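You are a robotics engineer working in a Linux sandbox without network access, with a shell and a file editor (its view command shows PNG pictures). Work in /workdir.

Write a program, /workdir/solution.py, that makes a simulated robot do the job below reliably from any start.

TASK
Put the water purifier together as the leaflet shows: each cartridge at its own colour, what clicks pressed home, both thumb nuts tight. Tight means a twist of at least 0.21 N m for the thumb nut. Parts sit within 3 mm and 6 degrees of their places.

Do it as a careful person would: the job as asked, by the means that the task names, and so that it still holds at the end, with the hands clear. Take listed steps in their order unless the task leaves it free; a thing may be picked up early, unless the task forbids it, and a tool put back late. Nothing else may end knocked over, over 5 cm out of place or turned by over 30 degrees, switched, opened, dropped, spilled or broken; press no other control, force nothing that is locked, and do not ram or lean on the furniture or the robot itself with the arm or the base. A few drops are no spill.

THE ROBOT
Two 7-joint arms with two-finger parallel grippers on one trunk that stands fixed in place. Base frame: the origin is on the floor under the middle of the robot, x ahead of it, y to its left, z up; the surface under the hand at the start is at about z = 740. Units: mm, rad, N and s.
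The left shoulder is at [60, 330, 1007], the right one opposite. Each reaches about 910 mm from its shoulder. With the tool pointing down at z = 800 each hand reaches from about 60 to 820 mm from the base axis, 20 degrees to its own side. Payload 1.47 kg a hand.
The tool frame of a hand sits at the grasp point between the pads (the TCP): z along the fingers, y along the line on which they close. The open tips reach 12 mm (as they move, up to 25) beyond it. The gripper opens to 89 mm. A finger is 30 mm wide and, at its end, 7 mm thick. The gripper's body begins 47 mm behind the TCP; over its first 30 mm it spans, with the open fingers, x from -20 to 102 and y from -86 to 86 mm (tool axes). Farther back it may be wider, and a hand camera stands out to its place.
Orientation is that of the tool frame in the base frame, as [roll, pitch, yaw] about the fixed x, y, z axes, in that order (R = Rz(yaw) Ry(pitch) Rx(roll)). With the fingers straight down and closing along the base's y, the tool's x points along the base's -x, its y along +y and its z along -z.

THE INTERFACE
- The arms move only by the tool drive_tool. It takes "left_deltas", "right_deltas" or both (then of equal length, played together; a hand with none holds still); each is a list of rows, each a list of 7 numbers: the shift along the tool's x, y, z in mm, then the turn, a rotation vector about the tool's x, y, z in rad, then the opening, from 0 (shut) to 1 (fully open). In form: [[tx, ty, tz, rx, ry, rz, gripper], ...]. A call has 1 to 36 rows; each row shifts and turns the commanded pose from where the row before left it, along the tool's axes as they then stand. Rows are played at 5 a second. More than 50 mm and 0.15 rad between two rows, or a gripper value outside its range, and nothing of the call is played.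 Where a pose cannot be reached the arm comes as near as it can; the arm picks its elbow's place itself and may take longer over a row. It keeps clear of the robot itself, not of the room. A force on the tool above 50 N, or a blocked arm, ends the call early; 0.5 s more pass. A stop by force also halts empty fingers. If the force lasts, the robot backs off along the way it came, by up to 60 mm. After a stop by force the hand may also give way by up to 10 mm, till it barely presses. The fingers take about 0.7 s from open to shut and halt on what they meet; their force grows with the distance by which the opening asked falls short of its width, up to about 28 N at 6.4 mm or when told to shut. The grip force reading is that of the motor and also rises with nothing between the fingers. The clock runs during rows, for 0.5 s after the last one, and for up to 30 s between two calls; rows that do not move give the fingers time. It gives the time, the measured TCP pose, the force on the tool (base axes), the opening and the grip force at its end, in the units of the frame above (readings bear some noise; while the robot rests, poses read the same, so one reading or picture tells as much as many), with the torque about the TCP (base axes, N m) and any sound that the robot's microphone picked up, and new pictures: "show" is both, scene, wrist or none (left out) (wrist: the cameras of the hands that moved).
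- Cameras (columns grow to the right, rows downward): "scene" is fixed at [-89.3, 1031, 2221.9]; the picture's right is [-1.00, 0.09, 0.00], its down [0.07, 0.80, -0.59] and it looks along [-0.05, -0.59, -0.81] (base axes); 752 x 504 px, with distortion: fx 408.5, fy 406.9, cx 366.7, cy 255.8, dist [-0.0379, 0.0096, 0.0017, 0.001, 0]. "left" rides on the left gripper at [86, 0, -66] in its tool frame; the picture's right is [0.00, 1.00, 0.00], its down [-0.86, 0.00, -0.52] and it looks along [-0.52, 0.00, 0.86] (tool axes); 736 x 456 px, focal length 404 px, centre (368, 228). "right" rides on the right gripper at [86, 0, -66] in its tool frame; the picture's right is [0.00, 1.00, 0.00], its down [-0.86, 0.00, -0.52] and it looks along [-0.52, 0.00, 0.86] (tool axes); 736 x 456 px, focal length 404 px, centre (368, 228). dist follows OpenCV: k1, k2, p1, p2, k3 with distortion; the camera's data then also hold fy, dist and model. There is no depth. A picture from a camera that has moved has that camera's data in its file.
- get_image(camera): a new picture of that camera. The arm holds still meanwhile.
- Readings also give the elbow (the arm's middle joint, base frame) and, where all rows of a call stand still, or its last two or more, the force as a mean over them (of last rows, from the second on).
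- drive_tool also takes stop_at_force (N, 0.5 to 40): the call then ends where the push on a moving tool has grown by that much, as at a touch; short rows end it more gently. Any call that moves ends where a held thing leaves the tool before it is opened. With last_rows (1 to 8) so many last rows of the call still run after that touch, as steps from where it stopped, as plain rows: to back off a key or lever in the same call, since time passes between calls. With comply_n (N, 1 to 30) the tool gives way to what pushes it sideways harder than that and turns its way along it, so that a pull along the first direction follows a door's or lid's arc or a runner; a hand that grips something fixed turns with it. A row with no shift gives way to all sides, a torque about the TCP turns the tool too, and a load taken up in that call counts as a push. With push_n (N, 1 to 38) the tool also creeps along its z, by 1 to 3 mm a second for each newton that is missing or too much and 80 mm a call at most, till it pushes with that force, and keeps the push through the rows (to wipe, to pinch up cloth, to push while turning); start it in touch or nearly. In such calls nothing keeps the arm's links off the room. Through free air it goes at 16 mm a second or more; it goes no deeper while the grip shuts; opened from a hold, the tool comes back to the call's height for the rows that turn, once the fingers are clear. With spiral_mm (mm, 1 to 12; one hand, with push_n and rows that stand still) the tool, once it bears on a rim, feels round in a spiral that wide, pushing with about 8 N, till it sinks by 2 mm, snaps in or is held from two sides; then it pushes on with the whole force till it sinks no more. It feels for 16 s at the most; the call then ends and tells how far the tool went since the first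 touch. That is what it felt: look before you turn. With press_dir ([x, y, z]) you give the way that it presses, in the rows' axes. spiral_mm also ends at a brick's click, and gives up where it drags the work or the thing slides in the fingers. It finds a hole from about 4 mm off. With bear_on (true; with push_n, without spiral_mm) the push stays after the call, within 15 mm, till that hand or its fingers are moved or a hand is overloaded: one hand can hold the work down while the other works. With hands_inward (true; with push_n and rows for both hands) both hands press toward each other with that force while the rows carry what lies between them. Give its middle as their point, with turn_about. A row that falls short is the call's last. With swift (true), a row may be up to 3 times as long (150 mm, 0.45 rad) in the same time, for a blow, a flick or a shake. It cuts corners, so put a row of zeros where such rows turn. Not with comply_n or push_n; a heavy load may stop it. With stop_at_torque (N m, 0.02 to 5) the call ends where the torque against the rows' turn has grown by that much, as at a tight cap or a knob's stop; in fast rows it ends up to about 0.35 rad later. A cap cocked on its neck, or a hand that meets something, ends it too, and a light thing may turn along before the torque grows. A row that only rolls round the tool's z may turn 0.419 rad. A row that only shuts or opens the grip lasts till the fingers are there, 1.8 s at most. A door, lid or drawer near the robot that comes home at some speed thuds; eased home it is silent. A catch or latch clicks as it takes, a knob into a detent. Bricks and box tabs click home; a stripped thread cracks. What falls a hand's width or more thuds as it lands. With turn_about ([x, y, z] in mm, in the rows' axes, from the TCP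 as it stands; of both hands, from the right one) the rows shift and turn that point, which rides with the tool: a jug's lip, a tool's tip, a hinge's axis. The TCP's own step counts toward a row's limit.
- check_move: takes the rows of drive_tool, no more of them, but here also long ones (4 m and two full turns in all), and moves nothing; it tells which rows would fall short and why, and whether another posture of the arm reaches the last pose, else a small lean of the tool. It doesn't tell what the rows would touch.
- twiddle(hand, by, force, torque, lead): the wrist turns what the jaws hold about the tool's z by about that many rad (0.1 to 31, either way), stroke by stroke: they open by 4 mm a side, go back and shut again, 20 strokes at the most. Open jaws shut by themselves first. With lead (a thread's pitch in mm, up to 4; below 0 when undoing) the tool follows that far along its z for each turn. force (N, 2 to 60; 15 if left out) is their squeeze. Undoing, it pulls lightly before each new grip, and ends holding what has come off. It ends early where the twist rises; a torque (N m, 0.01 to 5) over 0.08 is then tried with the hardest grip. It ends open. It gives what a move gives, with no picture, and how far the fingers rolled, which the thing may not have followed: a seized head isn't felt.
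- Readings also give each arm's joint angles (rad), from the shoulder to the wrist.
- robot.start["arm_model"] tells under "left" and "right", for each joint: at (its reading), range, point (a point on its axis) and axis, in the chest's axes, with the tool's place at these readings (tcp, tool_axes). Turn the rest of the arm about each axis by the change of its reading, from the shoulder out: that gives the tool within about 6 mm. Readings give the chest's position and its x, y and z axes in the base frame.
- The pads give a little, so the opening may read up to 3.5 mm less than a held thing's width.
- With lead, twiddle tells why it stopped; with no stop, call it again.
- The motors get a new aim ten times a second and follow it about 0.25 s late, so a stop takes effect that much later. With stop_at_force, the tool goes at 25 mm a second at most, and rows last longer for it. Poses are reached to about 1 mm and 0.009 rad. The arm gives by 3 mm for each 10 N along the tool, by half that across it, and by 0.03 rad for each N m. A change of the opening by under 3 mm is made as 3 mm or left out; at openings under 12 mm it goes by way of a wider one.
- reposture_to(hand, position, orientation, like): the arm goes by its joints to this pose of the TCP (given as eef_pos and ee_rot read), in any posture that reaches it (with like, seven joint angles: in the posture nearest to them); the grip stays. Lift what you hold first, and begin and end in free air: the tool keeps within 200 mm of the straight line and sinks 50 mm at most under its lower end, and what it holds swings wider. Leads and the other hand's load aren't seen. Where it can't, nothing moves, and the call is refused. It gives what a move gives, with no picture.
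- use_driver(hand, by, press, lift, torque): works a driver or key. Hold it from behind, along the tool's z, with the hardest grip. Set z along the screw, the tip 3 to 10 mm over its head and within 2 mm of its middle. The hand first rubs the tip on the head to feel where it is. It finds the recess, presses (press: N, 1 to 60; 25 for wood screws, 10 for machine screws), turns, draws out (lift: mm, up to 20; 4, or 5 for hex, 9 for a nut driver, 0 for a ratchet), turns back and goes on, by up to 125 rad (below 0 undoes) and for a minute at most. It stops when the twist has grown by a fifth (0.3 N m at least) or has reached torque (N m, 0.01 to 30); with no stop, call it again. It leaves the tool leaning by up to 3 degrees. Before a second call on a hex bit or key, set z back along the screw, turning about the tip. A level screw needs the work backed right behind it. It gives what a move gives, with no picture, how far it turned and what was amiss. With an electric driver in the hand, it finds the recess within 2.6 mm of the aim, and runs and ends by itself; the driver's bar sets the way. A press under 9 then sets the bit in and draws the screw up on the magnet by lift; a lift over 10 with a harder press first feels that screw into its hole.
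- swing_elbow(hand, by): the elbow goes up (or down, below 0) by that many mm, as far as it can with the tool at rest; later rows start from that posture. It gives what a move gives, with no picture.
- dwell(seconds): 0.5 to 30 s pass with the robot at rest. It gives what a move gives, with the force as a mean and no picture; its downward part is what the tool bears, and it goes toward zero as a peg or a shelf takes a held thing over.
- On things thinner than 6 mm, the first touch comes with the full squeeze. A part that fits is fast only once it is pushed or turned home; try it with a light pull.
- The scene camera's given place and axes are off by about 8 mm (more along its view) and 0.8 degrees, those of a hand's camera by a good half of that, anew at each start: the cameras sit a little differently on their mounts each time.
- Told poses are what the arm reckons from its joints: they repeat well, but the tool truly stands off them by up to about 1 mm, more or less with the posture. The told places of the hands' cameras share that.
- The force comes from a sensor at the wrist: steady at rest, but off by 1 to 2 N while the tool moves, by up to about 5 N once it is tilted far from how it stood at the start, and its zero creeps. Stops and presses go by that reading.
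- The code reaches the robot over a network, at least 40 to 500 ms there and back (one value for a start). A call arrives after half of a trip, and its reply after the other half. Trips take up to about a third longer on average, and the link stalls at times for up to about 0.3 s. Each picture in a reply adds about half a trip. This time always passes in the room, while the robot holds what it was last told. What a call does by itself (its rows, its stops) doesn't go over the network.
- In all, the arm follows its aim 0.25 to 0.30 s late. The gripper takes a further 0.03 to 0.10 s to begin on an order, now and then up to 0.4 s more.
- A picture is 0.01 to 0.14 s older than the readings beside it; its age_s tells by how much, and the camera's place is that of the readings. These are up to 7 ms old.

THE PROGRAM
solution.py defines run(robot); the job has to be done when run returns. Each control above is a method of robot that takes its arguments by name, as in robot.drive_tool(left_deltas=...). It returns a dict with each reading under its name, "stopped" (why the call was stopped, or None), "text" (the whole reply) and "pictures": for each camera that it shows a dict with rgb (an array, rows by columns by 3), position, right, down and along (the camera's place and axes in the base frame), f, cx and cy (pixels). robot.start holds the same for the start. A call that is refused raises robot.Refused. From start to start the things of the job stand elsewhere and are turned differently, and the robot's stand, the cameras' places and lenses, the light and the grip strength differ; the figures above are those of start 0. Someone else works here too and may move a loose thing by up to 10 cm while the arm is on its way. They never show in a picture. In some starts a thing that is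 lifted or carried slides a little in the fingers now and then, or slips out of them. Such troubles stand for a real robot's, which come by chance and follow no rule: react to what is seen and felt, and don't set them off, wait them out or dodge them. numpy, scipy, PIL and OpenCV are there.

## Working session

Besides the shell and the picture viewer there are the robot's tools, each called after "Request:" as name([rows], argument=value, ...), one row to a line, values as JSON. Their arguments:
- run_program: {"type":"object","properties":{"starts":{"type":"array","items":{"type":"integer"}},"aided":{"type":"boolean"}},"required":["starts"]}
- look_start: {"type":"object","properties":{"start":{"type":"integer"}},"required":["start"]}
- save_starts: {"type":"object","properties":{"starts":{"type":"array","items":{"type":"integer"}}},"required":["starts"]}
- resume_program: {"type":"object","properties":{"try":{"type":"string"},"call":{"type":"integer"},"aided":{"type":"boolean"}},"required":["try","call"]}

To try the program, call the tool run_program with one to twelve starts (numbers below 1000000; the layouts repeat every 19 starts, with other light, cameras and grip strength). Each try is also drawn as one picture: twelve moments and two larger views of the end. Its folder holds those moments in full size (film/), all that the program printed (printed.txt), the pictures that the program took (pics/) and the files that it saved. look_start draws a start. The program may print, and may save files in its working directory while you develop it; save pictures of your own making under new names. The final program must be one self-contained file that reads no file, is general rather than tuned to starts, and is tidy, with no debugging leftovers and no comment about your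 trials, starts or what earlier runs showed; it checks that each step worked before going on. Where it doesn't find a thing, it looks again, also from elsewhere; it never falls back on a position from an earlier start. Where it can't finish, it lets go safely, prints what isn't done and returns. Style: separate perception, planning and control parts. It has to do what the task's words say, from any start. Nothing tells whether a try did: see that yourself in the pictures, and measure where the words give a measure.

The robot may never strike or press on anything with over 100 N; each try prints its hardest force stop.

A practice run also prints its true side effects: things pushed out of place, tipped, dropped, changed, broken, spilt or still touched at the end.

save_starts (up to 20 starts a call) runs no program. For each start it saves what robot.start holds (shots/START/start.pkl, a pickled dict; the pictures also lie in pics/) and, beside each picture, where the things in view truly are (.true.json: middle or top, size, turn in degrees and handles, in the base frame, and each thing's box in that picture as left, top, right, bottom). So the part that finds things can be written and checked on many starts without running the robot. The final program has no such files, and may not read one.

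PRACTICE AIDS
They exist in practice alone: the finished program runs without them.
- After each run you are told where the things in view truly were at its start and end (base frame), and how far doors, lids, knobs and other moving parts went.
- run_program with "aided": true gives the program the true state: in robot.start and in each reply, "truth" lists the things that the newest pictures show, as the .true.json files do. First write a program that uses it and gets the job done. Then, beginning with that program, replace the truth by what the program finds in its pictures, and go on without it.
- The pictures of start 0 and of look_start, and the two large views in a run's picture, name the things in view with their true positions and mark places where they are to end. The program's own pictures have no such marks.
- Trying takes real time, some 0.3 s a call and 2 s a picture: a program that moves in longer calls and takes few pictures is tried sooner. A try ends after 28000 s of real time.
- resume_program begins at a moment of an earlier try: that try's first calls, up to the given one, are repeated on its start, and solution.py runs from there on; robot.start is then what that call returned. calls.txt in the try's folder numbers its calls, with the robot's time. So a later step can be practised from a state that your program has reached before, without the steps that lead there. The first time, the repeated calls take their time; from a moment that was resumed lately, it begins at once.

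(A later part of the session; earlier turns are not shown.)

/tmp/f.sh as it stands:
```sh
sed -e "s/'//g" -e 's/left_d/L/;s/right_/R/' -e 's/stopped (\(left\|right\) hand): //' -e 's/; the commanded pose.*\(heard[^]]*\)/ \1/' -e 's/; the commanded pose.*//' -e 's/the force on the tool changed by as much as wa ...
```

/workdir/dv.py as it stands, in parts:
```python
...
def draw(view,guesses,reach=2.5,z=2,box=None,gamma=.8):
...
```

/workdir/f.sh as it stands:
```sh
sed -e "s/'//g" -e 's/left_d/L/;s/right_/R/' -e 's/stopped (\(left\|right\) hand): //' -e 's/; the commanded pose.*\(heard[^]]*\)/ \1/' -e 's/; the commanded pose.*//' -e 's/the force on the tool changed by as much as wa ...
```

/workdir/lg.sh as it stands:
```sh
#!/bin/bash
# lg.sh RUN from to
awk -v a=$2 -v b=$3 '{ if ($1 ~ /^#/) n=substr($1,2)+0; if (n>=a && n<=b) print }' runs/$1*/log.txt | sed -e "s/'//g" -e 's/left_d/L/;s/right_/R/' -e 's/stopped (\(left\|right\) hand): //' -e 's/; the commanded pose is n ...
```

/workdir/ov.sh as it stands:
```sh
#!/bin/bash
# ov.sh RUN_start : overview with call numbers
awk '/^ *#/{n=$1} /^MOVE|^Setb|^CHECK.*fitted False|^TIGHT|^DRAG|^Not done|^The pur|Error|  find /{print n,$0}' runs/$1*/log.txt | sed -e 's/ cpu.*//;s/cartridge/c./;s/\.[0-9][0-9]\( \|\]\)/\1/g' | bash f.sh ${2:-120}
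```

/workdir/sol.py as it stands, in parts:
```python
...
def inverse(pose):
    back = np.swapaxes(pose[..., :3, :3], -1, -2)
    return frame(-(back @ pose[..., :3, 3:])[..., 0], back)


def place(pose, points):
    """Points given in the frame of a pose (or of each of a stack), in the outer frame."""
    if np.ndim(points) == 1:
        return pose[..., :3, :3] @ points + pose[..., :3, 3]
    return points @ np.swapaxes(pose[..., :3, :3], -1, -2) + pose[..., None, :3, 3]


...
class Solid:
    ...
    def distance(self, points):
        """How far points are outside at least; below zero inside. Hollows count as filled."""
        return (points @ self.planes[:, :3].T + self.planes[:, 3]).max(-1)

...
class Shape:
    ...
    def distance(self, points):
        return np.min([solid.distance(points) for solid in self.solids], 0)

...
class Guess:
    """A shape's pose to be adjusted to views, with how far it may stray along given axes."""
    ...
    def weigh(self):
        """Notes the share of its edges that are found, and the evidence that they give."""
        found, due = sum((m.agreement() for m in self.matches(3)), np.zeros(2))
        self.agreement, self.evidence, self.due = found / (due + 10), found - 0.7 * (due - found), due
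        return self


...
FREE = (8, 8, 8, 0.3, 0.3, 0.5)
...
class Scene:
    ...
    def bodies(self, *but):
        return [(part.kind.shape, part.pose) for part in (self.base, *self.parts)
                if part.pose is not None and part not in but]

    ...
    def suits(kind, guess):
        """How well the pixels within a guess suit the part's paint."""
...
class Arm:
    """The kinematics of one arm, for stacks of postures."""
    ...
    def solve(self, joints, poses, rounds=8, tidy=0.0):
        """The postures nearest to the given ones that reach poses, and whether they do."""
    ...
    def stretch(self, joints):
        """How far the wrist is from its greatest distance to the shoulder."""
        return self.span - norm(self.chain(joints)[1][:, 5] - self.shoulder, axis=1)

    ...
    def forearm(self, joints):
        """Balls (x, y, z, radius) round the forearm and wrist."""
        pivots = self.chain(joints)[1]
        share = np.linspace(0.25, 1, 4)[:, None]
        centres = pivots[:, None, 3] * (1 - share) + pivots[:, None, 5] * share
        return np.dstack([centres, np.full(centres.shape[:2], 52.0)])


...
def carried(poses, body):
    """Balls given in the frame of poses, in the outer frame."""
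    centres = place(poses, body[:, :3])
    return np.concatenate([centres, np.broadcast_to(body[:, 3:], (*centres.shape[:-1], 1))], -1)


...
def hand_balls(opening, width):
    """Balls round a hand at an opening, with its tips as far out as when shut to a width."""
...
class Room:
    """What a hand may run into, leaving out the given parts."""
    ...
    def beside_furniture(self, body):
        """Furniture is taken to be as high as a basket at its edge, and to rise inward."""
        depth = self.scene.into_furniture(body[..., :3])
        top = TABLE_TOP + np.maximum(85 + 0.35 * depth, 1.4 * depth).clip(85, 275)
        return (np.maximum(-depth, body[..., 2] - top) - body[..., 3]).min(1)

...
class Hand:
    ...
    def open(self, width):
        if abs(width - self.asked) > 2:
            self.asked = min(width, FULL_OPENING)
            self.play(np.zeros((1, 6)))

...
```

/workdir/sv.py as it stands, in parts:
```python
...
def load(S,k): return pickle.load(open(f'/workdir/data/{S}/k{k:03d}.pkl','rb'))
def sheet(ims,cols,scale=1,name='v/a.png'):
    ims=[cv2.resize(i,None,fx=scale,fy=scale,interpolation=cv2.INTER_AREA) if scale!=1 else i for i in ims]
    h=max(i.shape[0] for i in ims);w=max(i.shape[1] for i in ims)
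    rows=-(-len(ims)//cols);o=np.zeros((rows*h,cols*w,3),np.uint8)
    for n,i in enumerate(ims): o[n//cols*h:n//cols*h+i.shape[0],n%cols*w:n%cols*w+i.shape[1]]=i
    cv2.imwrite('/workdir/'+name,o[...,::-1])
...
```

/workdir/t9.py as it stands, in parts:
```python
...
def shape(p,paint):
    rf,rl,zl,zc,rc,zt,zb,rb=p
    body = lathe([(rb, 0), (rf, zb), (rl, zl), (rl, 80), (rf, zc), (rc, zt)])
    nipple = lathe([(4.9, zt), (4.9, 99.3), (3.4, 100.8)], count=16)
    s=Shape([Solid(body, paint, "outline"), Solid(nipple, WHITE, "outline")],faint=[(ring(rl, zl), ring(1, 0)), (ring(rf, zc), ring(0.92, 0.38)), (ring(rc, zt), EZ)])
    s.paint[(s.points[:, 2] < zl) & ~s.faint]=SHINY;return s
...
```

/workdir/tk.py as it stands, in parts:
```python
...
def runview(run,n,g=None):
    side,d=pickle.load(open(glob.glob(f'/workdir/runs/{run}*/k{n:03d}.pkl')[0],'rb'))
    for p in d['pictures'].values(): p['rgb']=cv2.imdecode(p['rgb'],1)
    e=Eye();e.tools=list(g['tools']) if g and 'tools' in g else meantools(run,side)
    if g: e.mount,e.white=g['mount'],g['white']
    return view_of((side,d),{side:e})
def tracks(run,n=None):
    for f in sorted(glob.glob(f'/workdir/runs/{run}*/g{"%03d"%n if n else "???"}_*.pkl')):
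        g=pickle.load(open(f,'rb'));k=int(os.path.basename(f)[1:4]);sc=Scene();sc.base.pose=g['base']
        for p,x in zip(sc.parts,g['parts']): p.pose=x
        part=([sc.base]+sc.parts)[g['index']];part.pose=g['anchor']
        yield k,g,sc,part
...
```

```bash
cd /workdir; ./ov.sh 029_start42 130 | grep -iE "bar|Setb"; ./lg.sh 029_start38 268 280 300 | grep -E "track|find"; ./lg.sh 029_start40 185 213 300 | grep -E "track|find"; cat t10.py;  cat src/c_sight.py
```

```text
#26 find bar True [804 -36 763] up [0. 0. 1.] agree 1.00
#165 MOVE bar right goal cost 3+2.4+1.2 lean 36 33 from [804 -36 763] to [694 -35 871]
#170 Setback: a finger met something on its way to the bar
#171 MOVE bar right goal cost 3+2.3+1.2 lean 36 33 from [804 -36 762] to [694 -35 871]
#175 find bar True [860.6 -37 812.5 ] up [-0 -0 1. ] agree 0.83
#175 MOVE bar right goal cost 7.2+3+1.3 lean 37 34 from [860.6 -37 812.5 ] to [694 -35 871]
#181 Setback: the fingers did not close on the bar
#183 MOVE bar right goal cost 7.2+3.3+1.3 lean 36 34 from [861 -37 812.5 ] to [694 -35 871]
#188 Setback: the fingers did not close on the bar
#190 DRAG bar right cost 17.7 lean 45 from [861 -38 812] by [-42 -42 0. ]
#201 find bar True [804 -35 763] up [-0. 0. 1.] agree 0.99
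#201 MOVE bar right goal cost 3+2.4+1.2 lean 36 33 from [804 -35 763] to [694 -35 871]
#205 find bar True [838 -14.9 805] up [ 0. -0. 1.] agree 0.77
#205 MOVE bar left goal cost 0+2+2.9 lean 45 45 from [838 -14.9 805] to [694 -35 871]
#213 Setback: the fingers did not close on the bar
#215 MOVE bar right goal cost 3+2+1.7 lean 35 33 from [838 -14 805] to [694 -35 871]
#223 Setback: the fingers did not close on the bar
#225 MOVE bar left goal cost 0+5+2.9 lean 45 45 from [838 -14.5 805.3 ] to [694 -35 871]
#231 find bar True [805 -35 763] up [-0. 0. 1.] agree 0.99
#231 MOVE bar right goal cost 3+2.3+1.2 lean 36 33 from [805 -35 763] to [694 -35 871]
#237 find bar True [833 -76 827] up [-0 0 0] agree 0.75
#237 MOVE bar right goal cost 0+0.8+1.1 lean 41 32 from [833 -76 827] to [694 -35 871]
#245 Setback: the fingers did not close on the bar
#247 DRAG bar right cost 11.3 lean 45 from [832 -74 827.7 ] by [-42 -42 0. ]
#260 find bar True [805 -36.6 764] up [0. 0. 1.] agree 0.98
#260 MOVE bar right goal cost 3+2.3+1.2 lean 36 33 from [805 -36.6 764] to [694 -35 871]
#265 find bar True [742 -39 765.7 ] up [ 0 -0 0] agree 0.84
#265 Setback: no way to take the bar
#272 find bar True [804 -36 763] up [ 0. -0. 1.] agree 0.99
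#272 MOVE bar right goal cost 3+2.4+1.2 lean 36 33 from [804 -36 763] to [694 -35 871]
#277 find bar True [815 12 803] up [-0 -0 1. ] agree 0.81
#277 MOVE bar right goal cost 0+3.2+1.1 lean 29 32 from [815 12 803] to [694 -35 871]
#283 Setback: the fingers did not close on the bar
#285 MOVE bar left goal cost 1.7+1.6+2.1 lean 30 32 from [815 12 803] to [694 -35 871]
#292 Setback: the fingers did not close on the bar
#294 MOVE bar right goal cost 0+6.1+1.1 lean 29 32 from [815 12 803] to [694 -35 871]
#302 Setback: the fingers did not close on the bar
#304 DRAG bar left cost 19.6 lean 45 from [815 12 803] by [-22 55 0. ]
#310 find bar True [ 805 -134 763] up [-0. 0. 1.] agree 0.90
#310 DRAG bar right cost 8.4 lean 25 from [ 805 -134 763] by [-22 -55 0. ]
#327 find bar True [796 -81 764. ] up [0. 0. 1.] agree 0.98
#327 MOVE bar right goal cost 1.7+2.1+0.4 lean 22 20 from [796 -81 764. ] to [694 -35 871]
     track base agree 0.97 due 2724 shift [ 0.06 -0.04  0.11] turn [-0.01 -0.01 -0.02] at [594.67 -82.43 823.62]
     track link agree 0.96 due 705 shift [-0.07 -0.16  0.61] turn [-0.19 -0.43 -0.17] at [ 624.17 -146.34  861.85]
     track bar agree 0.99 due 955 shift [-0.44  0.8  -0.21] turn [0.44 0.48 4.51] at [754.51 -84.09 763.45]
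     find bar True [812.46 -73.64 795.92] up [-0.1   0.34  0.93] agree 0.87 cpu 0.9
     track bar agree 0.65 due 546 shift [ 0.81 -0.94 -0.17] turn [ 1.16 -0.21 -1.58] at [813.27 -74.57 795.75]
     find bar True [ 758.69 -137.11  762.56] up [-0.  0.  1.] agree 0.85 cpu 0.9
     track bar agree 0.89 due 850 shift [-0.24  0.5   0.59] turn [ 0.59 -0.03 -0.02] at [ 758.45 -136.61  763.15]
     track base agree 0.95 due 1842 shift [0.13 0.02 0.06] turn [-0.03  0.03  0.02] at [609.99 -85.74 823.06]
     track link agree 0.91 due 720 shift [-0.22  0.57  1.02] turn [-0.4  -0.23  0.17] at [646.36 -25.21 861.75]
     track bar agree 0.99 due 713 shift [ 0.62 -0.76 -0.03] turn [0.05 0.07 0.01] at [755.5  -86.57 763.66]
     find bar True [726.92 -51.43 834.77] up [-0.36 -0.47  0.81] agree 0.83 cpu 1.2
     track bar agree 0.56 due 846 shift [-0.3   0.01  0.01] turn [-0.23  0.08  0.21] at [726.62 -51.41 834.79]
     find bar True [743.01 -29.36 866.99] up [0.03 0.42 0.9 ] agree 0.78 cpu 1.4
     track bar agree 0.55 due 856 shift [-0.61  0.49  0.01] turn [-0.13  0.09  0.12] at [742.4  -28.87 866.99]
     track bar agree 0.66 due 702 shift [ 0.01 -0.74 -0.06] turn [-0.32  0.28  0.02] at [742.41 -29.61 866.93]
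     track bar agree 0.60 due 851 shift [-0.21  0.39  0.04] turn [-0.21 -0.16  0.26] at [742.2  -29.23 866.97]
     find bar True [756.85 -86.38 756.33] up [-0.09  0.    1.  ] agree 0.88 cpu 1
from tk import *
ims=[]
run=sys.argv[1]
for k in map(int,sys.argv[2:]):
    for _,g,sc,part in tracks(run,k):
        if part is sc.base: continue
        v=runview(run,k,g)
        for pose in (g['anchor'],g['pose']):
            G=Guess(part.kind.shape,pose,[v],sc.bodies(part),FREE).weigh();print(k,G.agreement,G.evidence,G.due)
            ims.append(draw(v,[G],z=3,reach=3,box=520))
sheet(ims,2 if len(ims)<5 else 4,1 if len(ims)<5 else .75)


# ======================================================================================
# Perception
# ======================================================================================

# Typical log(red / green) and log(blue / green) of each paint, with the base as white.
TINTS = [(WHITE, 0.0, 0.0), (BOARD, 0.17, -0.2), (BOARD, 0.25, -0.35), (TABLE, -0.08, -0.085),
         (SLATE, -0.06, 0.09), (YELLOW, 0.17, -0.85), (GREEN, -0.4, -0.35), (BLUE, -0.35, 0.35),
         (RED, 0.7, -0.1), (TEAL, -0.55, -0.02)]
TINT_GRID = np.stack(np.meshgrid(*[np.arange(-200, 200) / 100] * 2, indexing="ij"), -1)
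TINT_TABLE = np.array([t[0] for t in TINTS], np.uint8)[
    np.argmin([norm(TINT_GRID - t[1:], axis=2) for t in TINTS], 0)]

# How well a pixel's class (column) suits a surface's paint (row), given shade and gloss.
SUITS = np.eye(12, dtype=np.float32)
SUITS[WHITE, [GREY, BLACK]] = 0.8, 0.4
SUITS[BLACK, [GREY, SLATE]] = 0.5, 0.2
SUITS[SLATE, [GREY, BLACK]] = 0.6, 0.7
SUITS[SHINY, WHITE:] = 1


def classify(image, white):
    """The paint that each pixel shows."""
    level = np.log((cv2.GaussianBlur(image.astype(np.float32), (0, 0), 0.8) + 3) / np.float32(white + 3))
    index = ((level[..., ::2] - level[..., 1:2]) * 100 + 200.5).clip(0, 399).astype(int)
    paints, light = TINT_TABLE[index[..., 0], index[..., 1]], level[..., 1]
    paints[(paints == WHITE) & (light < -0.45)] = GREY
    paints[(paints == GREY) & (light < -0.85)] = BLACK
    paints[(paints <= SLATE) & (light < np.where(paints == BOARD, -1.9, -1.4))] = BLACK
    return paints


def glitter(image):
    """From 0 to 1: how restless the brightness is round each pixel, as on polished metal."""
    level = np.log(image[..., 1].astype(np.float32) + 10)
    detail = abs(level - cv2.GaussianBlur(level, (0, 0), 3))
    return (cv2.GaussianBlur(detail, (0, 0), 2) * 15 - 0.2).clip(0, 1)


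class Eye:
    """What is learnt about a hand's camera: how it sits on its mount, and its white."""

    def __init__(self):
        self.mount = np.zeros(6)
        self.white = np.array([190.0, 190.0, 190.0])
        self.tools = []

    def steady(self, camera, tool):
        """The tool's pose as it follows from the camera's, which bears less noise."""
        self.tools.append(inverse(camera) @ tool)
        tools = np.array(self.tools)
        return camera @ frame(tools[:, :3, 3].mean(0), Rotation.from_matrix(tools[:, :3, :3]).mean().as_matrix())


class View:
    """One picture of a hand's camera, with the hand's pose and opening."""

    def __init__(self, picture, eye, tool, width):
        self.image = cv2.GaussianBlur(np.ascontiguousarray(picture["rgb"], np.uint8), (0, 0), 0.6)
        axes = np.stack([picture["right"], picture["down"], picture["along"]], 1)
        self.told = frame(picture["position"], Rotation.from_matrix(axes).as_matrix())
        self.eye, self.tool, self.width = eye, eye.steady(self.told, tool), width
        self.focal, self.middle = picture["f"], np.array([picture["cx"], picture["cy"]], float)
        self.size = np.array(self.image.shape[1::-1])
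        self.drift = np.zeros(6)
        self.fingers = Shape([Solid(box(*b), shows="none") for b in finger_boxes(width)])
        self.paints = classify(self.image, eye.white)

    @property
    def pose(self):
        offset = self.eye.mount + self.drift
        return self.told @ frame(offset[:3], turn(offset[3:]))

    def project(self, points, margin=0):
        """Pixels of points, and which of them lie in the picture."""
        pose = self.pose
        x, y, z = (pose[:3, :3].T @ (points - pose[:3, 3]).reshape(-1, 3).T).reshape(3, *points.shape[:-1])
        scale = self.focal / np.maximum(z, 1)
        x, y = self.middle[0] + x * scale, self.middle[1] + y * scale
        right, bottom = self.size - 1 - margin
        return np.stack([x, y], -1), (z > 15) & (x >= margin) & (x <= right) & (y >= margin) & (y <= bottom)

    def at_height(self, pixels, z):
        """Where the rays through pixels meet a level."""
        pose = self.pose
        rays = np.c_[(pixels - self.middle) / self.focal, np.ones(len(pixels))] @ pose[:3, :3].T
        return pose[:3, 3] + rays * ((z - pose[2, 3]) / np.minimum(rays[:, 2], -1e-3))[:, None]

    def cover(self, bodies, margin):
        """Which pixels are taken up by the fingers or by shapes at given poses."""
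        mask = np.zeros(self.image.shape[:2], np.uint8)
        back = inverse(self.pose)
        for shape, pose in [*bodies, (self.fingers, self.tool)]:
            for solid in shape.solids:
                corners = place(pose, solid.corners)
                corners = corners[place(back, corners)[:, 2] > 10]
                if len(corners) > 2:
                    outline = cv2.convexHull(np.rint(self.project(corners)[0]).astype(np.int32))
                    cv2.fillConvexPoly(mask, outline, 1)
        return cv2.dilate(mask, np.ones((2 * margin + 1,) * 2, np.uint8)) > 0

    def read(self, picture, pixels):
        x, y = ((pixels[..., k] + 0.5).clip(0, self.size[k] - 1).astype(np.int32) for k in (0, 1))
        return picture.reshape(-1, *picture.shape[2:]).take(y * self.size[0] + x, 0)


class Match:
    """The edges of a shape at a pose, matched with those of a picture within `reach` px.
    An outline must border on the right paint; a lenient match takes any strong edge too."""

    def __init__(self, view, shape, pose, others, reach, lenient=False):
        camera = view.pose
        eye = camera[:3, 3]
        sight = place(inverse(pose), eye) - shape.points
        front1, front2 = (sight * shape.normals1).sum(1), (sight * shape.normals2).sum(1)
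        outline = (front1 > 0) != (front2 > 0)
        crease = shape.crease & (np.minimum(front1, front2) > 0.12 * norm(sight, axis=1))
        pixels, inside = view.project(place(pose, shape.points), 4)
        index = np.flatnonzero((outline | crease) & inside)
        points = place(pose, shape.points[index])
        outward = unit(shape.normals1 + shape.normals2)[index] @ pose[:3, :3].T
        clear = ~shape.hides(pose, points + 0.4 * outward, eye, -0.1)
        for other, at in [*others, (view.fingers, view.tool)]:
            clear &= ~other.hides(at, points + 3 * unit(eye - points), eye, 1.0)
        index, self.points, outward = index[clear], points[clear], outward[clear]
        self.index, self.pixels, self.outline = index, pixels[index], outline[index]

        local = place(inverse(camera), self.points)
        plane = np.cross(local, shape.tangents[index] @ (camera[:3, :3].T @ pose[:3, :3]).T)
        plane *= np.where((plane * (outward @ camera[:3, :3])).sum(1) < 0, -1, 1)[:, None]
        plane /= norm(plane[:, :2], axis=1, keepdims=True) + 1e-9
        self.normals = plane[:, :2]
        self.slopes = plane @ camera[:3, :3].T * view.focal / local[:, 2:]
        slant = norm(np.cross(unit(self.points - eye), shape.tangents[index] @ pose[:3, :3].T), axis=1)
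        self.length = shape.length[index] * slant * view.focal / local[:, 2]
        self.paint, self.faint = shape.paint[index], shape.faint[index]
        self.tolerance = (0.6 * view.focal / local[:, 2]).clip(1.3, 2.5)
        self.offsets, self.trust = self._search(view, reach, lenient)

    def _search(self, view, reach, lenient):
        if not len(self.points):
            return np.zeros(0), np.zeros(0)
        step = 0.5 if reach < 5 else 1.0
        lag, count = int(1 / step), int(reach / step)
        along = np.arange(-count - 4 * lag, count + 4 * lag + 1) * step
        line = (self.pixels[:, None] + along[:, None] * self.normals[:, None]).astype(np.float32)
        aside = (self.normals[:, None, ::-1] * [1, -1]).astype(np.float32)
        profile = sum(cv2.remap(view.image, line + k * aside, None, cv2.INTER_LINEAR,
                                borderMode=cv2.BORDER_REPLICATE).astype(np.float32)
                      for k in (-1, 0, 1)) / 3
        worn = SUITS[self.paint[:, None], view.read(view.paints, line)].cumsum(1) / (3 * lag)
        spots = np.arange(4 * lag, len(along) - 4 * lag)
        steep = [norm(profile[:, spots + k + 1] - profile[:, spots + k - 1], axis=2) / (2 * step)
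                 for k in (-1, 0, 1)]
        inner = worn[:, spots - lag] - worn[:, spots - 4 * lag]
        outer = worn[:, spots + 4 * lag - 1] - worn[:, spots + lag - 1]
        fitting = np.where(self.outline[:, None], inner - outer, np.minimum(inner, outer))
        least = np.select([self.paint < 0, self.paint == SHINY], [1.0, 0.6], 0.03)[:, None]
        fitting = np.maximum(fitting.clip(least, 1), lenient * (steep[1] / 25 - 0.3).clip(0, 0.7))
        trust = fitting * (steep[1] / 8).clip(0, 1) * (steep[1] >= np.maximum(steep[0], steep[2]))
        merit = trust * steep[1] ** 0.3 * np.exp(-(along[spots] / reach) ** 2)
        best = np.arange(len(line)), merit.argmax(1)
        before, peak, after = (s[best] for s in steep)
        nudge = 0.5 * (before - after) / np.minimum(before - 2 * peak + after, -1e-3)
        return along[spots][best[1]] + step * nudge.clip(-0.5, 0.5), trust[best]

    def agreement(self):
        """Length of the edges that are found in place, and of all that should show (px)."""
        found = (abs(self.offsets) < self.tolerance) * (self.trust * 2).clip(0, 1)
        return np.array([found, np.where(self.faint, found, 1)]) @ self.length


class Guess:
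    """A shape's pose to be adjusted to views, with how far it may stray along given axes."""

    def __init__(self, shape, pose, views, others, slack, axes=np.eye(3), lenient=False):
        self.shape, self.pose, self.views, self.others = shape, pose.copy(), views, others
        self.anchor, self.lenient = pose.copy(), lenient
        self.stiffness = np.kron(np.eye(2), axes.T) / np.array(slack, float)[:, None]

    @property
    def centre(self):
        return place(self.pose, self.shape.centre)

    def strayed(self):
        return np.r_[self.centre - place(self.anchor, self.shape.centre),
                     turn_vector(self.pose[:3, :3] @ self.anchor[:3, :3].T)]

    def matches(self, reach):
        return [Match(view, self.shape, self.pose, self.others, reach, self.lenient) for view in self.views]

    def weigh(self):
        """Notes the share of its edges that are found, and the evidence that they give."""
        found, due = sum((m.agreement() for m in self.matches(3)), np.zeros(2))
        self.agreement, self.evidence, self.due = found / (due + 10), found - 0.7 * (due - found), due
        return self


DRIFT_SLACK = np.array([0.4, 0.4, 0.4, 0.002, 0.002, 0.002])
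MOUNT_SLACK = np.array([3, 3, 6, 0.012, 0.012, 0.012])


def adjust(guesses, reaches, drifting=(), eyes=()):
    """Moves the guesses onto the edges in their views (robust Gauss-Newton). The drift of
    the views in `drifting` and the mounts of `eyes` are estimated along with them."""
    column = {item: slice(6 * k, 6 * k + 6) for k, item in enumerate([*guesses, *drifting, *eyes])}
    size = 6 * len(column)
    for reach in reaches:
        prior, pull = np.zeros((size, size)), np.zeros(size)
        for item, where in column.items():
            if item in guesses:
                stiffness, strayed = item.stiffness, item.strayed()
            elif item in eyes:
                stiffness, strayed = np.diag(1 / MOUNT_SLACK), item.mount
            else:
                stiffness, strayed = np.diag(1 / DRIFT_SLACK), item.drift
            prior[where, where] = stiffness.T @ stiffness
            pull[where] = -prior[where, where] @ strayed
        rows, offsets, weights = [np.zeros((0, size))], [[]], [[]]
        for guess in guesses:
            for view, match in zip(guess.views, guess.matches(reach)):
                block, camera = np.zeros((len(match.points), size)), view.pose
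                block[:, column[guess]] = np.c_[match.slopes,
                                                np.cross(match.points - guess.centre, match.slopes)]
                lever = np.cross(match.points - camera[:3, 3], match.slopes)
                for item in (view, view.eye):
                    if item in column:
                        block[:, column[item]] = -np.c_[match.slopes @ camera[:3, :3],
                                                        lever @ camera[:3, :3]]
                rows.append(block)
                offsets.append(match.offsets)
                weights.append(match.trust * np.minimum(match.length, 8) / 6)
        rows, offsets, weights = np.vstack(rows), np.concatenate(offsets), np.concatenate(weights)
        change = np.zeros(size)
        for scale in np.array([0.6, 0.4, 0.25, 0.2, 0.2]) * reach:
            weighted = rows.T * (weights / (1 + ((offsets - rows @ change) / scale) ** 2))
            change = np.linalg.solve(weighted @ rows + prior, weighted @ offsets + pull)
        for item, where in column.items():
            if item in guesses:
                item.pose = shifted(turned(item.pose, change[where][3:], item.centre), change[where][:3])
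            elif item in eyes:
                item.mount = item.mount + change[where]
            else:
                item.drift = item.drift + change[where]
```

```bash
cd /workdir; cat > t24.py <<'E'
from tk import *
ims=[]
for a in sys.argv[1:]:
    run,n=a.split(':');n=int(n)
    for _,g,sc,part in tracks(run,n):
        if part is sc.base: continue
        v=runview(run,n,g)
        G=Guess(part.kind.shape,g['pose'],[v],sc.bodies(part),FREE,lenient=True).weigh();G2=Guess(part.kind.shape,g['pose'],[v],sc.bodies(part),FREE).weigh()
        print(a,part.kind.name,round(G.agreement,2),round(G2.agreement,2),round(G.due),'suits',sc.suits(part.kind,G).mean().round(2))
        im=cv2.resize(draw(v,[G],z=2,reach=3),None,fx=1/3,fy=1/3,interpolation=cv2.INTER_AREA);cv2.putText(im,a,(5,20),0,.5,(255,255,0),1);ims.append(im)
sheet(ims,3)
E
OMP_NUM_THREADS=1 python t24.py 029_start38:272 029_start40:189 029_start40:193 029_start42:168 029_start42:169 029_start42:175 029_start42:205 029_start42:237 029_start42:265 029_start42:277 029_start38:280; ./lg.sh 029_start42 165 176 300 | grep -v route | bash f.sh 170
```

```text
029_start38:272 bar 0.99 0.99 955 suits 0.21
029_start40:189 bar 0.99 0.99 713 suits 0.12
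029_start40:193 bar 0.56 0.56 846 suits 0.09
029_start42:169 bar 0.99 0.99 855 suits 0.48
029_start42:175 bar 0.97 0.97 748 suits 0.03
029_start42:205 bar 0.98 0.98 765 suits 0.03
029_start42:237 bar 0.97 0.97 733 suits 0.03
029_start42:265 bar 0.97 0.97 725 suits 0.03
029_start42:277 bar 0.98 0.98 764 suits 0.03
 #165 t422.3 drive {R: 1x[0,0,0,0,0,0,0.38],show: wrist} -> [695.9,-4.7,924.5] F [0.2,0.7,0.4] Tz -0.01 w 34.5
 track base agree 0.97 due 675 shift [ 0.19 -0.35 -0.04] turn [-0.03 -0. -0.02] at [658.2 -35.73 823.23]
 track link agree 0.98 due 705 shift [ 0.12 0.82 -0.01] turn [-0.06 -0.25 0.19] at [694.98 25.12 860.73]
CHECK link clicked True fitted True
MOVE bar right goal cost 3+2.4+1.2 lean 36 33 from [804.75 -36.07 763.36] to [694.79 -35.68 871.36]
 #166 t424 drive {R: 1x[0.04,-0.39,-24.82,-0,-0,0,0.38]} -> [694.6,-18.1,944] F [0.1,1,-0.2] Tz -0.01 w 33.9
 #167 t428.9 repos {positi: [779.55,-80.49,903.81],like: [0.21,0.86,0.02,1.13,0.64,0.85,-1.79]} -> [779.8,-80.4,903.9] F [0.1,0.6,0.3] Tz -0.03 w 34.5 q [0.2,0.86,0.04,1.
 #168 t430.7 drive {R: 4x[-6.33,-3.64,17.64,0,0,0,0.38]} -> [787.5,-64.3,830.3] F [0.2,0.6,0.7] Tz -0.02 w 34.5
 #169 t431.8 drive {R: 1x[0,0,0,0,0,0,0.38],show: wrist} -> [787.2,-64.5,829.8] F [0,0.5,0.3] Tz -0.02 w 33.9
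 track bar agree 0.99 due 855 shift [-0.1 0.05 -0.43] turn [0.57 1.37 0.3 ] at [804.66 -36.03 762.93]
 #170 t434.3 drive {R: 13x[-0.07,0.11,3.87,0,0,0,0.38],stop_a: 6} -> [791.7,-55.9,816.2] F [0.4,1,0.5] Tz -0.02 w 33.9 q ["stopped in row 6: FORCE
Setback: a finger met something on its way to the bar
 #171 t436.1 drive {R: 4x[0,-0,-12.5,0,0,0,0.38]} -> [779,-82.2,857.3] F [0.8,1,0.6] Tz -0.03 w 33.9
MOVE bar right goal cost 3+2.3+1.2 lean 36 33 from [804.66 -36.03 762.93] to [694.79 -35.68 871.36]
 #172 t438.6 drive {R: 3x[8.83,4.35,-23.56,-0,-0,0,0.38]} -> [770.7,-97.2,931] F [0,0.6,0.4] Tz -0.03 w 33.9
 #173 t444.1 repos {positi: [781.86,-81.47,903.51],like: [0.21,0.89,0.01,1.08,0.64,0.9,1.37]} -> [781.5,-81.7,902.8] F [0,0.6,0.5] Tz -0.02 w 34.5 q [0.22,0.88,-0.01,1.08
 #174 t445.8 drive {R: 4x[6.48,3.35,17.65,0,0,0,0.38]} -> [789,-65.6,829.9] F [0.1,0.4,0.9] Tz -0.01 w 34.5
 #175 t447 drive {R: 1x[0,0,0,0,0,0,0.38],show: wrist} -> [788.7,-65.8,829.6] F [0.2,0.5,0.5] Tz 0 w 33.9
 track bar agree 0.97 due 748 shift [-0.07 -0.13 0.38] turn [-0.38 -0.43 -0.13] at [804.59 -36.16 763.31]
 find bar True [860.6 -37.47 812.5 ] up [-0.05 -0.02 1. ] agree 0.83 cpu 0.7
MOVE bar right goal cost 7.2+3+1.3 lean 37 34 from [860.6 -37.47 812.5 ] to [694.79 -35.68 871.36]
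 #176 t449.9 drive {R: 3x[-8.34,-4.57,-23.87,0,0,-0,0.38]} -> [782.6,-82.5,904.8] F [-0.1,0.8,0.8] Tz -0.05 w 34.5
```

View /workdir/v/a.png

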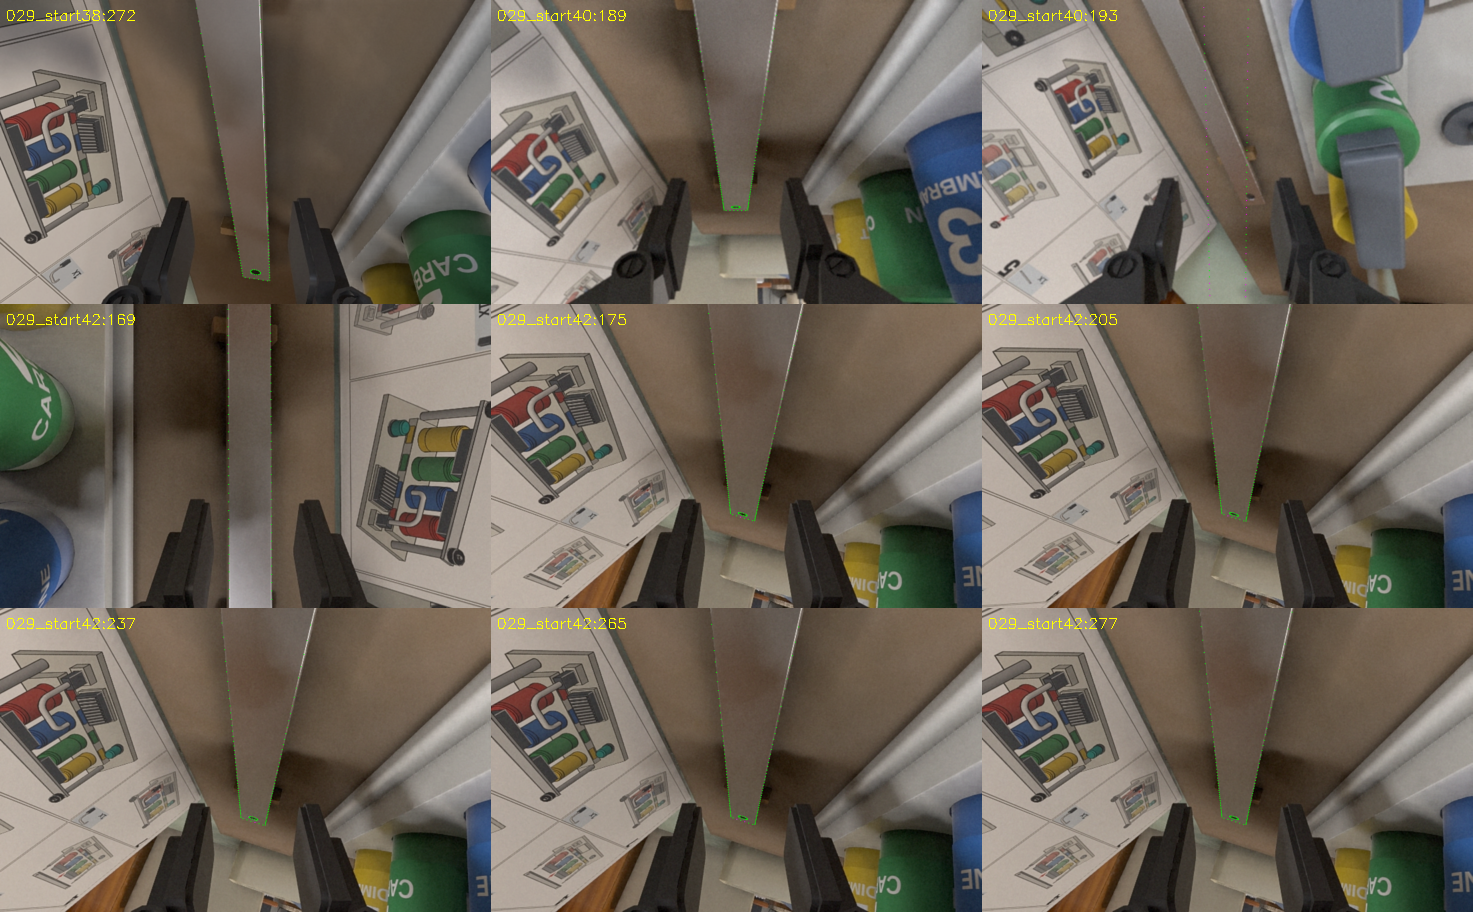

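```bash
cd /workdir; cat > t25.py <<'E'
# clearance at a stop: run, picture number, stop position
from tk import *
run,n=sys.argv[1],int(sys.argv[2]);pos=np.array(list(map(float,sys.argv[3:6])))
for _,g,sc,part in tracks(run,n): pass
v=runview(run,n,g);T=v.tool.copy()
s=sorted(f for f in glob.glob(f'runs/{run}*/s???.pkl') if int(f[-7:-4])<=n)[-1];d=pickle.load(open(s,'rb'));sc.board,sc.furniture=d['board'],d['furniture']
side,r=pickle.load(open(glob.glob(f'runs/{run}*/k{n:03d}.pkl')[0],'rb'))
arm=Arm(d['start'],side)
print('axes',T[:3,:3].T.round(2),'width',v.width)
for ahead in (0,5,10):
    T[:3,3]=pos+ahead*T[:3,2];B0=hand_balls(float(round(v.width)),float(round(v.width)));q,ok=arm.solve(np.array(r[side+'_joint angles'])[None],T,12)
    B=np.vstack([carried(T[None],B0)[0],arm.forearm(q)[0]]);B0=np.vstack([B0,np.full((4,4),-999)])
    out=[]
    for p in [sc.base]+sc.parts:
        if p.pose is None: continue
        dd=p.kind.shape.distance(place(inverse(p.pose),B[:,:3]))-B[:,3]
        if dd.min()<25: out.append(f'{p.kind.name} {dd.min():.1f} ball {B0[dd.argmin()].round()} at {B[dd.argmin(),:3].round()}')
    f=Room(sc).beside_furniture(B[:,None])
    print(ahead,out,'furn',f.min().round(1),B0[f.argmin()].round(),B[f.argmin()].round(),'stretch',arm.stretch(q).round(1))
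E
OMP_NUM_THREADS=1 python t25.py 029_start42 169 791.7 -55.9 816.2; ./lg.sh 029_start40 45 56 400 | grep -v track | bash f.sh 200; ./ov.sh 029_start45 130 | tail -n +13 | grep -v TIGHT
```

```text
axes [[-0.15  0.85  0.51]
 [ 0.96 -0.01  0.29]
 [ 0.25  0.53 -0.81]] width 33.9
0 ['base 17.6 ball [   0.    0. -175.   45.] at [ 748. -149.  958.]', 'blue cartridge 1.8 ball [  0. -60. -50.   7.] at [722. -82. 839.]', 'red cartridge 12.0 ball [  0. -56. -67.   7.] at [721. -91. 854.]', 'bar 15.2 ball [-16. -24.  24.   0.] at [777. -56. 782.]', 'link 6.7 ball [  0. -53. -83.   7.] at [ 720. -100.  868.]'] furn 40.1 [  0.  49. -41.   7.] [829. -78. 864.   7.] stretch [30.7]
5 ['base 13.5 ball [   0.    0. -175.   45.] at [ 750. -146.  954.]', 'blue cartridge 1.6 ball [  0. -60. -50.   7.] at [724. -79. 835.]', 'red cartridge 13.9 ball [  0. -53. -83.   7.] at [721. -97. 864.]', 'bar 13.2 ball [-16. -17.  24.   0.] at [785. -53. 780.]', 'link 7.9 ball [  0. -53. -83.   7.] at [721. -97. 864.]'] furn 37.8 [  0.  60. -50.   7.] [838. -80. 870.   7.] stretch [28.9]
10 ['base 15.7 ball [   0.    0. -175.   45.] at [ 751. -143.  950.]', 'blue cartridge 1.7 ball [  0. -60. -50.   7.] at [725. -77. 831.]', 'red cartridge 13.1 ball [  0. -53. -83.   7.] at [723. -94. 860.]', 'bar 9.1 ball [-16. -17.  24.   0.] at [786. -51. 776.]', 'link 9.2 ball [  0. -53. -83.   7.] at [723. -94. 860.]'] furn 33.8 [  0.  60. -50.   7.] [839. -77. 866.   7.] stretch [27.1]
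 #45 t122.9 drive {L: 1x[0,0,0,0,0,0,0.62],show: wrist} -> [644.8,-70.4,868.3] F [-0.5,1.2,0.6] Tz 0.05 w 55.9
CHECK blue cartridge clicked True fitted True
MOVE green cartridge left goal cost 0+2+4 lean 45 45 from [557.49 151.51 772. ] to [644.01 -55.77 760.91]
 route [[644,-35,1013],[538,228,886]] cpu 0.2
 #46 t126.7 drive {L: 5x[16.13,-0.11,-25.14,0,0,-0,0.62]} -> [645.1,-34.8,1012.7] F [-0.3,1.2,0.9] Tz 0.02 w 55.9
 #47 t130.4 repos {positi: [538.13,228.26,886.33],like: [-0.01,0.14,-0.06,2.26,1.07,0.92,0.99]} -> [538.2,228.1,886.2] F [0,1.8,0.3] Tz -0.05 w 55.9 q [0.02,0.14,-0.09,2.26,1.08,0.92,0.98]
 #48 t131.8 drive {L: 4x[8.84,0,16.34,0,0,0,0.62]} -> [549.4,212.1,827.9] F [-3.1,5,22.5] Tz 0.26 w 55.9
Setback: the left hand fell short by 15 mm
 #49 t132.6 drive {L: 1x[-5.87,0.26,-6.82,0,0,0,0.62]} -> [547.4,210.9,830.8] F [0.9,3.8,12.4] Tz -0.2 w 55.9
 #50 t133.5 drive {L: 1x[-3.33,0.1,-3.68,0,0,0,0.62]} -> [546.3,210.2,833.2] F [1.3,3,7.7] Tz -0.24 w 55.9
 #51 t134.3 drive {L: 1x[-2.11,0.04,-2.24,0,0,0,0.62]} -> [545.6,209.6,834.5] F [1.8,2,5.1] Tz -0.28 w 55.9
 #52 t135.7 drive {L: 4x[0,-0,-12.5,0,0,0,0.62]} -> [534.2,242.7,867.6] F [0.3,1.7,0.3] Tz -0.09 w 55.9
MOVE green cartridge left goal cost 0+2+4 lean 45 45 from [557.49 151.51 772. ] to [644.01 -55.77 760.91]
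 route [[530,259,886],[535,242,850]] cpu 0.1
 #53 t138.4 drive {L: 1x[1.89,-2.9,-22.99,0,-0.02,-0.01,0.62]} -> [527.1,259.5,882.2] F [0.3,1.6,0.4] Tz -0.08 w 55.9
 #54 t142.8 repos {positi: [534.67,241.97,850.47],like: [-0.03,0.22,-0.06,2.27,1.12,0.9,-2.26]} -> [534.8,242.2,850.6] F [0.4,1.8,0.7] Tz -0.09 w 55.9 q [-0.04,0.21,-0.05,2.27,1.12,0.9,-2.25]
 #55 t144.1 drive {L: 3x[-0,-0,16.67,0,0,0,0.62]} -> [543.4,207.1,815.3] F [0.1,1.5,0.6] Tz -0.06 w 55.9
 #56 t144.9 drive {L: 1x[0,0,0,0,0,0,0.67]} -> [543.1,208.4,815] F [0.1,1.5,0.5] Tz -0.05 w 59.9
#26 MOVE yellow c. left goal cost 0+0+0 lean 0 0 from [695 235 799] to [645 4 760]
#44 MOVE green c. left goal cost 0+1.1+4 lean 45 45 from [553 172 772] to [645 -54 760]
#64 MOVE red c. left stage cost 2+0.6+6.9 lean 35 58 from [631 233 771] to [360. -80. 739]
#84 MOVE red c. right goal cost 0+0+0 lean 0 0 from [359 -80 790] to [ 645 -174 761]
#103 DRAG blue c. left cost -6.8 lean 0 from [603 307 772] by [-42 -42 0. ]
#119 find blue c. True [563 262 772. ] up [ 0 0 -0. ] agree 0.91
#119 MOVE blue c. left stage cost 0+1.3+5.6 lean 45 45 from [563 262 772. ] to [360. -80. 739]
#124 Setback: a finger met something on its way to the blue c.
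#125 MOVE blue c. left stage cost 2+1.1+5.6 lean 45 45 from [563 262 772] to [360. -80. 739]
#128 Setback: a finger met something on its way to the blue c.
#129 MOVE blue c. left stage cost 2+1.4+5.6 lean 48 45 from [563 262 772] to [360. -80. 739]
#147 MOVE blue c. right goal cost 0+0+0 lean 0 0 from [360 -79 790] to [ 644 -115 761]
#166 MOVE link right goal cost 0+0+0.4 lean 10 10 from [ 729 -325 758] to [ 645 -144 850]
#185 MOVE link right goal cost 0+0+0.5 lean 10 10 from [ 777 -418 758] to [645 -24 850]
#203 MOVE bar right goal cost 1.7+0.1+0.2 lean 14 11 from [755. -85 763] to [645.4 -84.4 871]
#222 MOVE thumb nut left goal cost 0+0+0.2 lean 0 0 from [389 163 747] to [645 55.3 876]
#284 MOVE thumb nut left stage cost 0+0+4.7 lean 10 10 from [362 272 747] to [380. -60. 739]
#299 MOVE thumb nut right goal cost 0+0+0 lean 0 0 from [380 -60 747] to [ 645.5 -224 876.9 ]
#357 MOVE knob right goal cost 0+0+0.5 lean 0 0 from [ 705 -485 759] to [566 4 766]
#367 Setback: stopped in row 5: the held thing left the tool
#373 find knob True [ 752 -548 750] up [ 0. 0. -1.] agree 0.96
#373 MOVE grid right goal cost 0+0+0.8 lean 10 10 from [ 492 -327 757] to [ 565 -130 760]
#390 MOVE knob right stage cost 0+2.9+10.3 lean 58 32 from [ 752 -548 750] to [411. 20. 762]
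#410 find knob True [402 16 755] up [-0 -0 0. ] agree 0.76
#410 MOVE knob left stage cost 0+0+16 lean 0 0 from [402 16 755] to [411. 20. 755]
#426 MOVE knob left stage cost 0+0+16 lean 2 0 from [402 19 755] to [411. 20. 755]
#440 MOVE knob left stage cost 0+0+16 lean 1 0 from [400 19 755] to [411. 20. 755]
#454 MOVE knob left stage cost 0+0+16 lean 2 0 from [401 19 755] to [391. -60. 755]
#468 MOVE knob left stage cost 0+0+16 lean 0 0 from [380 -57 755] to [411. 20. 755]
#482 MOVE knob left stage cost 0+0+16 lean 0 0 from [399 18 756] to [411. 20. 755]
#495 MOVE knob left stage cost 0+0+16 lean 0 0 from [398 19 756] to [411. 20. 755]
#508 MOVE knob left stage cost 0+0+16 lean 0 0 from [400 20 755] to [391. -60. 755]
#522 MOVE knob left stage cost 0+0+16 lean 0 0 from [379 -60 756] to [411. 20. 755]
#536 MOVE knob left stage cost 0+0+16 lean 0 0 from [400 19 755] to [391. -60. 755]
#550 MOVE knob left stage cost 0+0+16 lean 0 0 from [379 -59 756.2 ] to [391. -60. 755]
#563 MOVE knob left stage cost 0+0+16 lean 0 0 from [379 -59 756] to [411. 20. 755]
#577 MOVE knob left stage cost 0+0+16 lean 0 0 from [400 21.1 756] to [411. 20. 755]
#591 MOVE knob left stage cost 0+0+16 lean 0 0 from [399 19 756] to [411. 20. 755]
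#605 MOVE knob left stage cost 0+0+16 lean 0 0 from [399 20 756] to [391. -60. 755]
#619 MOVE knob left stage cost 0+0+16 lean 0 0 from [380 -59 756] to [411. 20. 755]
#632 MOVE knob left stage cost 0+0+16 lean 0 0 from [399 20 755] to [411. 20. 755]
#646 MOVE knob left stage cost 0+0+16 lean 0 0 from [398 20.3 756] to [411. 20. 755]
#659 MOVE knob left stage cost 0+0+16 lean 0 0 from [399 19 756] to [411. 20. 755]
#673 MOVE knob left stage cost 0+0+16 lean 0 0 from [399 20 756] to [411. 20. 755]
#686 MOVE knob left stage cost 0+0+16 lean 0 0 from [399 20 756] to [411. 20. 755]
#700 MOVE knob left stage cost 0+0+16 lean 0 0 from [400 20 756.1 ] to [411. 20. 755]
#713 MOVE knob left stage cost 0+0+16 lean 0 0 from [399 19 756] to [391. -60. 755]
#727 MOVE knob left stage cost 0+0+16 lean 0 0 from [379 -59 756] to [391. -60. 755]
#739 MOVE knob left stage cost 0+0+16 lean 0 0 from [379 -60 756] to [391. -60. 755]
#752 MOVE knob left stage cost 0+0+16 lean 0 0 from [379 -59 756. ] to [391. -60. 755]
#765 MOVE knob left stage cost 0+0+16 lean 0 0 from [380 -59 756] to [391. -60. 755]
#779 MOVE knob left stage cost 0+0+16 lean 0 0 from [378 -59 756] to [411. 20. 755]
#793 MOVE knob left stage cost 0+0+16 lean 0 0 from [399 19 756.3 ] to [391. -60. 755]
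#807 MOVE knob left stage cost 0+0+16 lean 0 0 from [380 -59 756.1 ] to [411. 20. 755]
#821 MOVE knob left stage cost 0+0+16 lean 0 0 from [399 20 756. ] to [391. -60. 755]
#830 Setback: stopped in row 1: the held thing left the tool
#838 find knob True [420 -60 750] up [-0. -0. 1.] agree 0.91
#838 MOVE knob left goal cost 0+0+0.5 lean 0 0 from [420 -60 750] to [565 5.4 767]
#855 MOVE spout right goal cost 0+0+0 lean 3 0 from [ 604 -400 800] to [ 567 -204 760]
#885 The purifier is put together.
```

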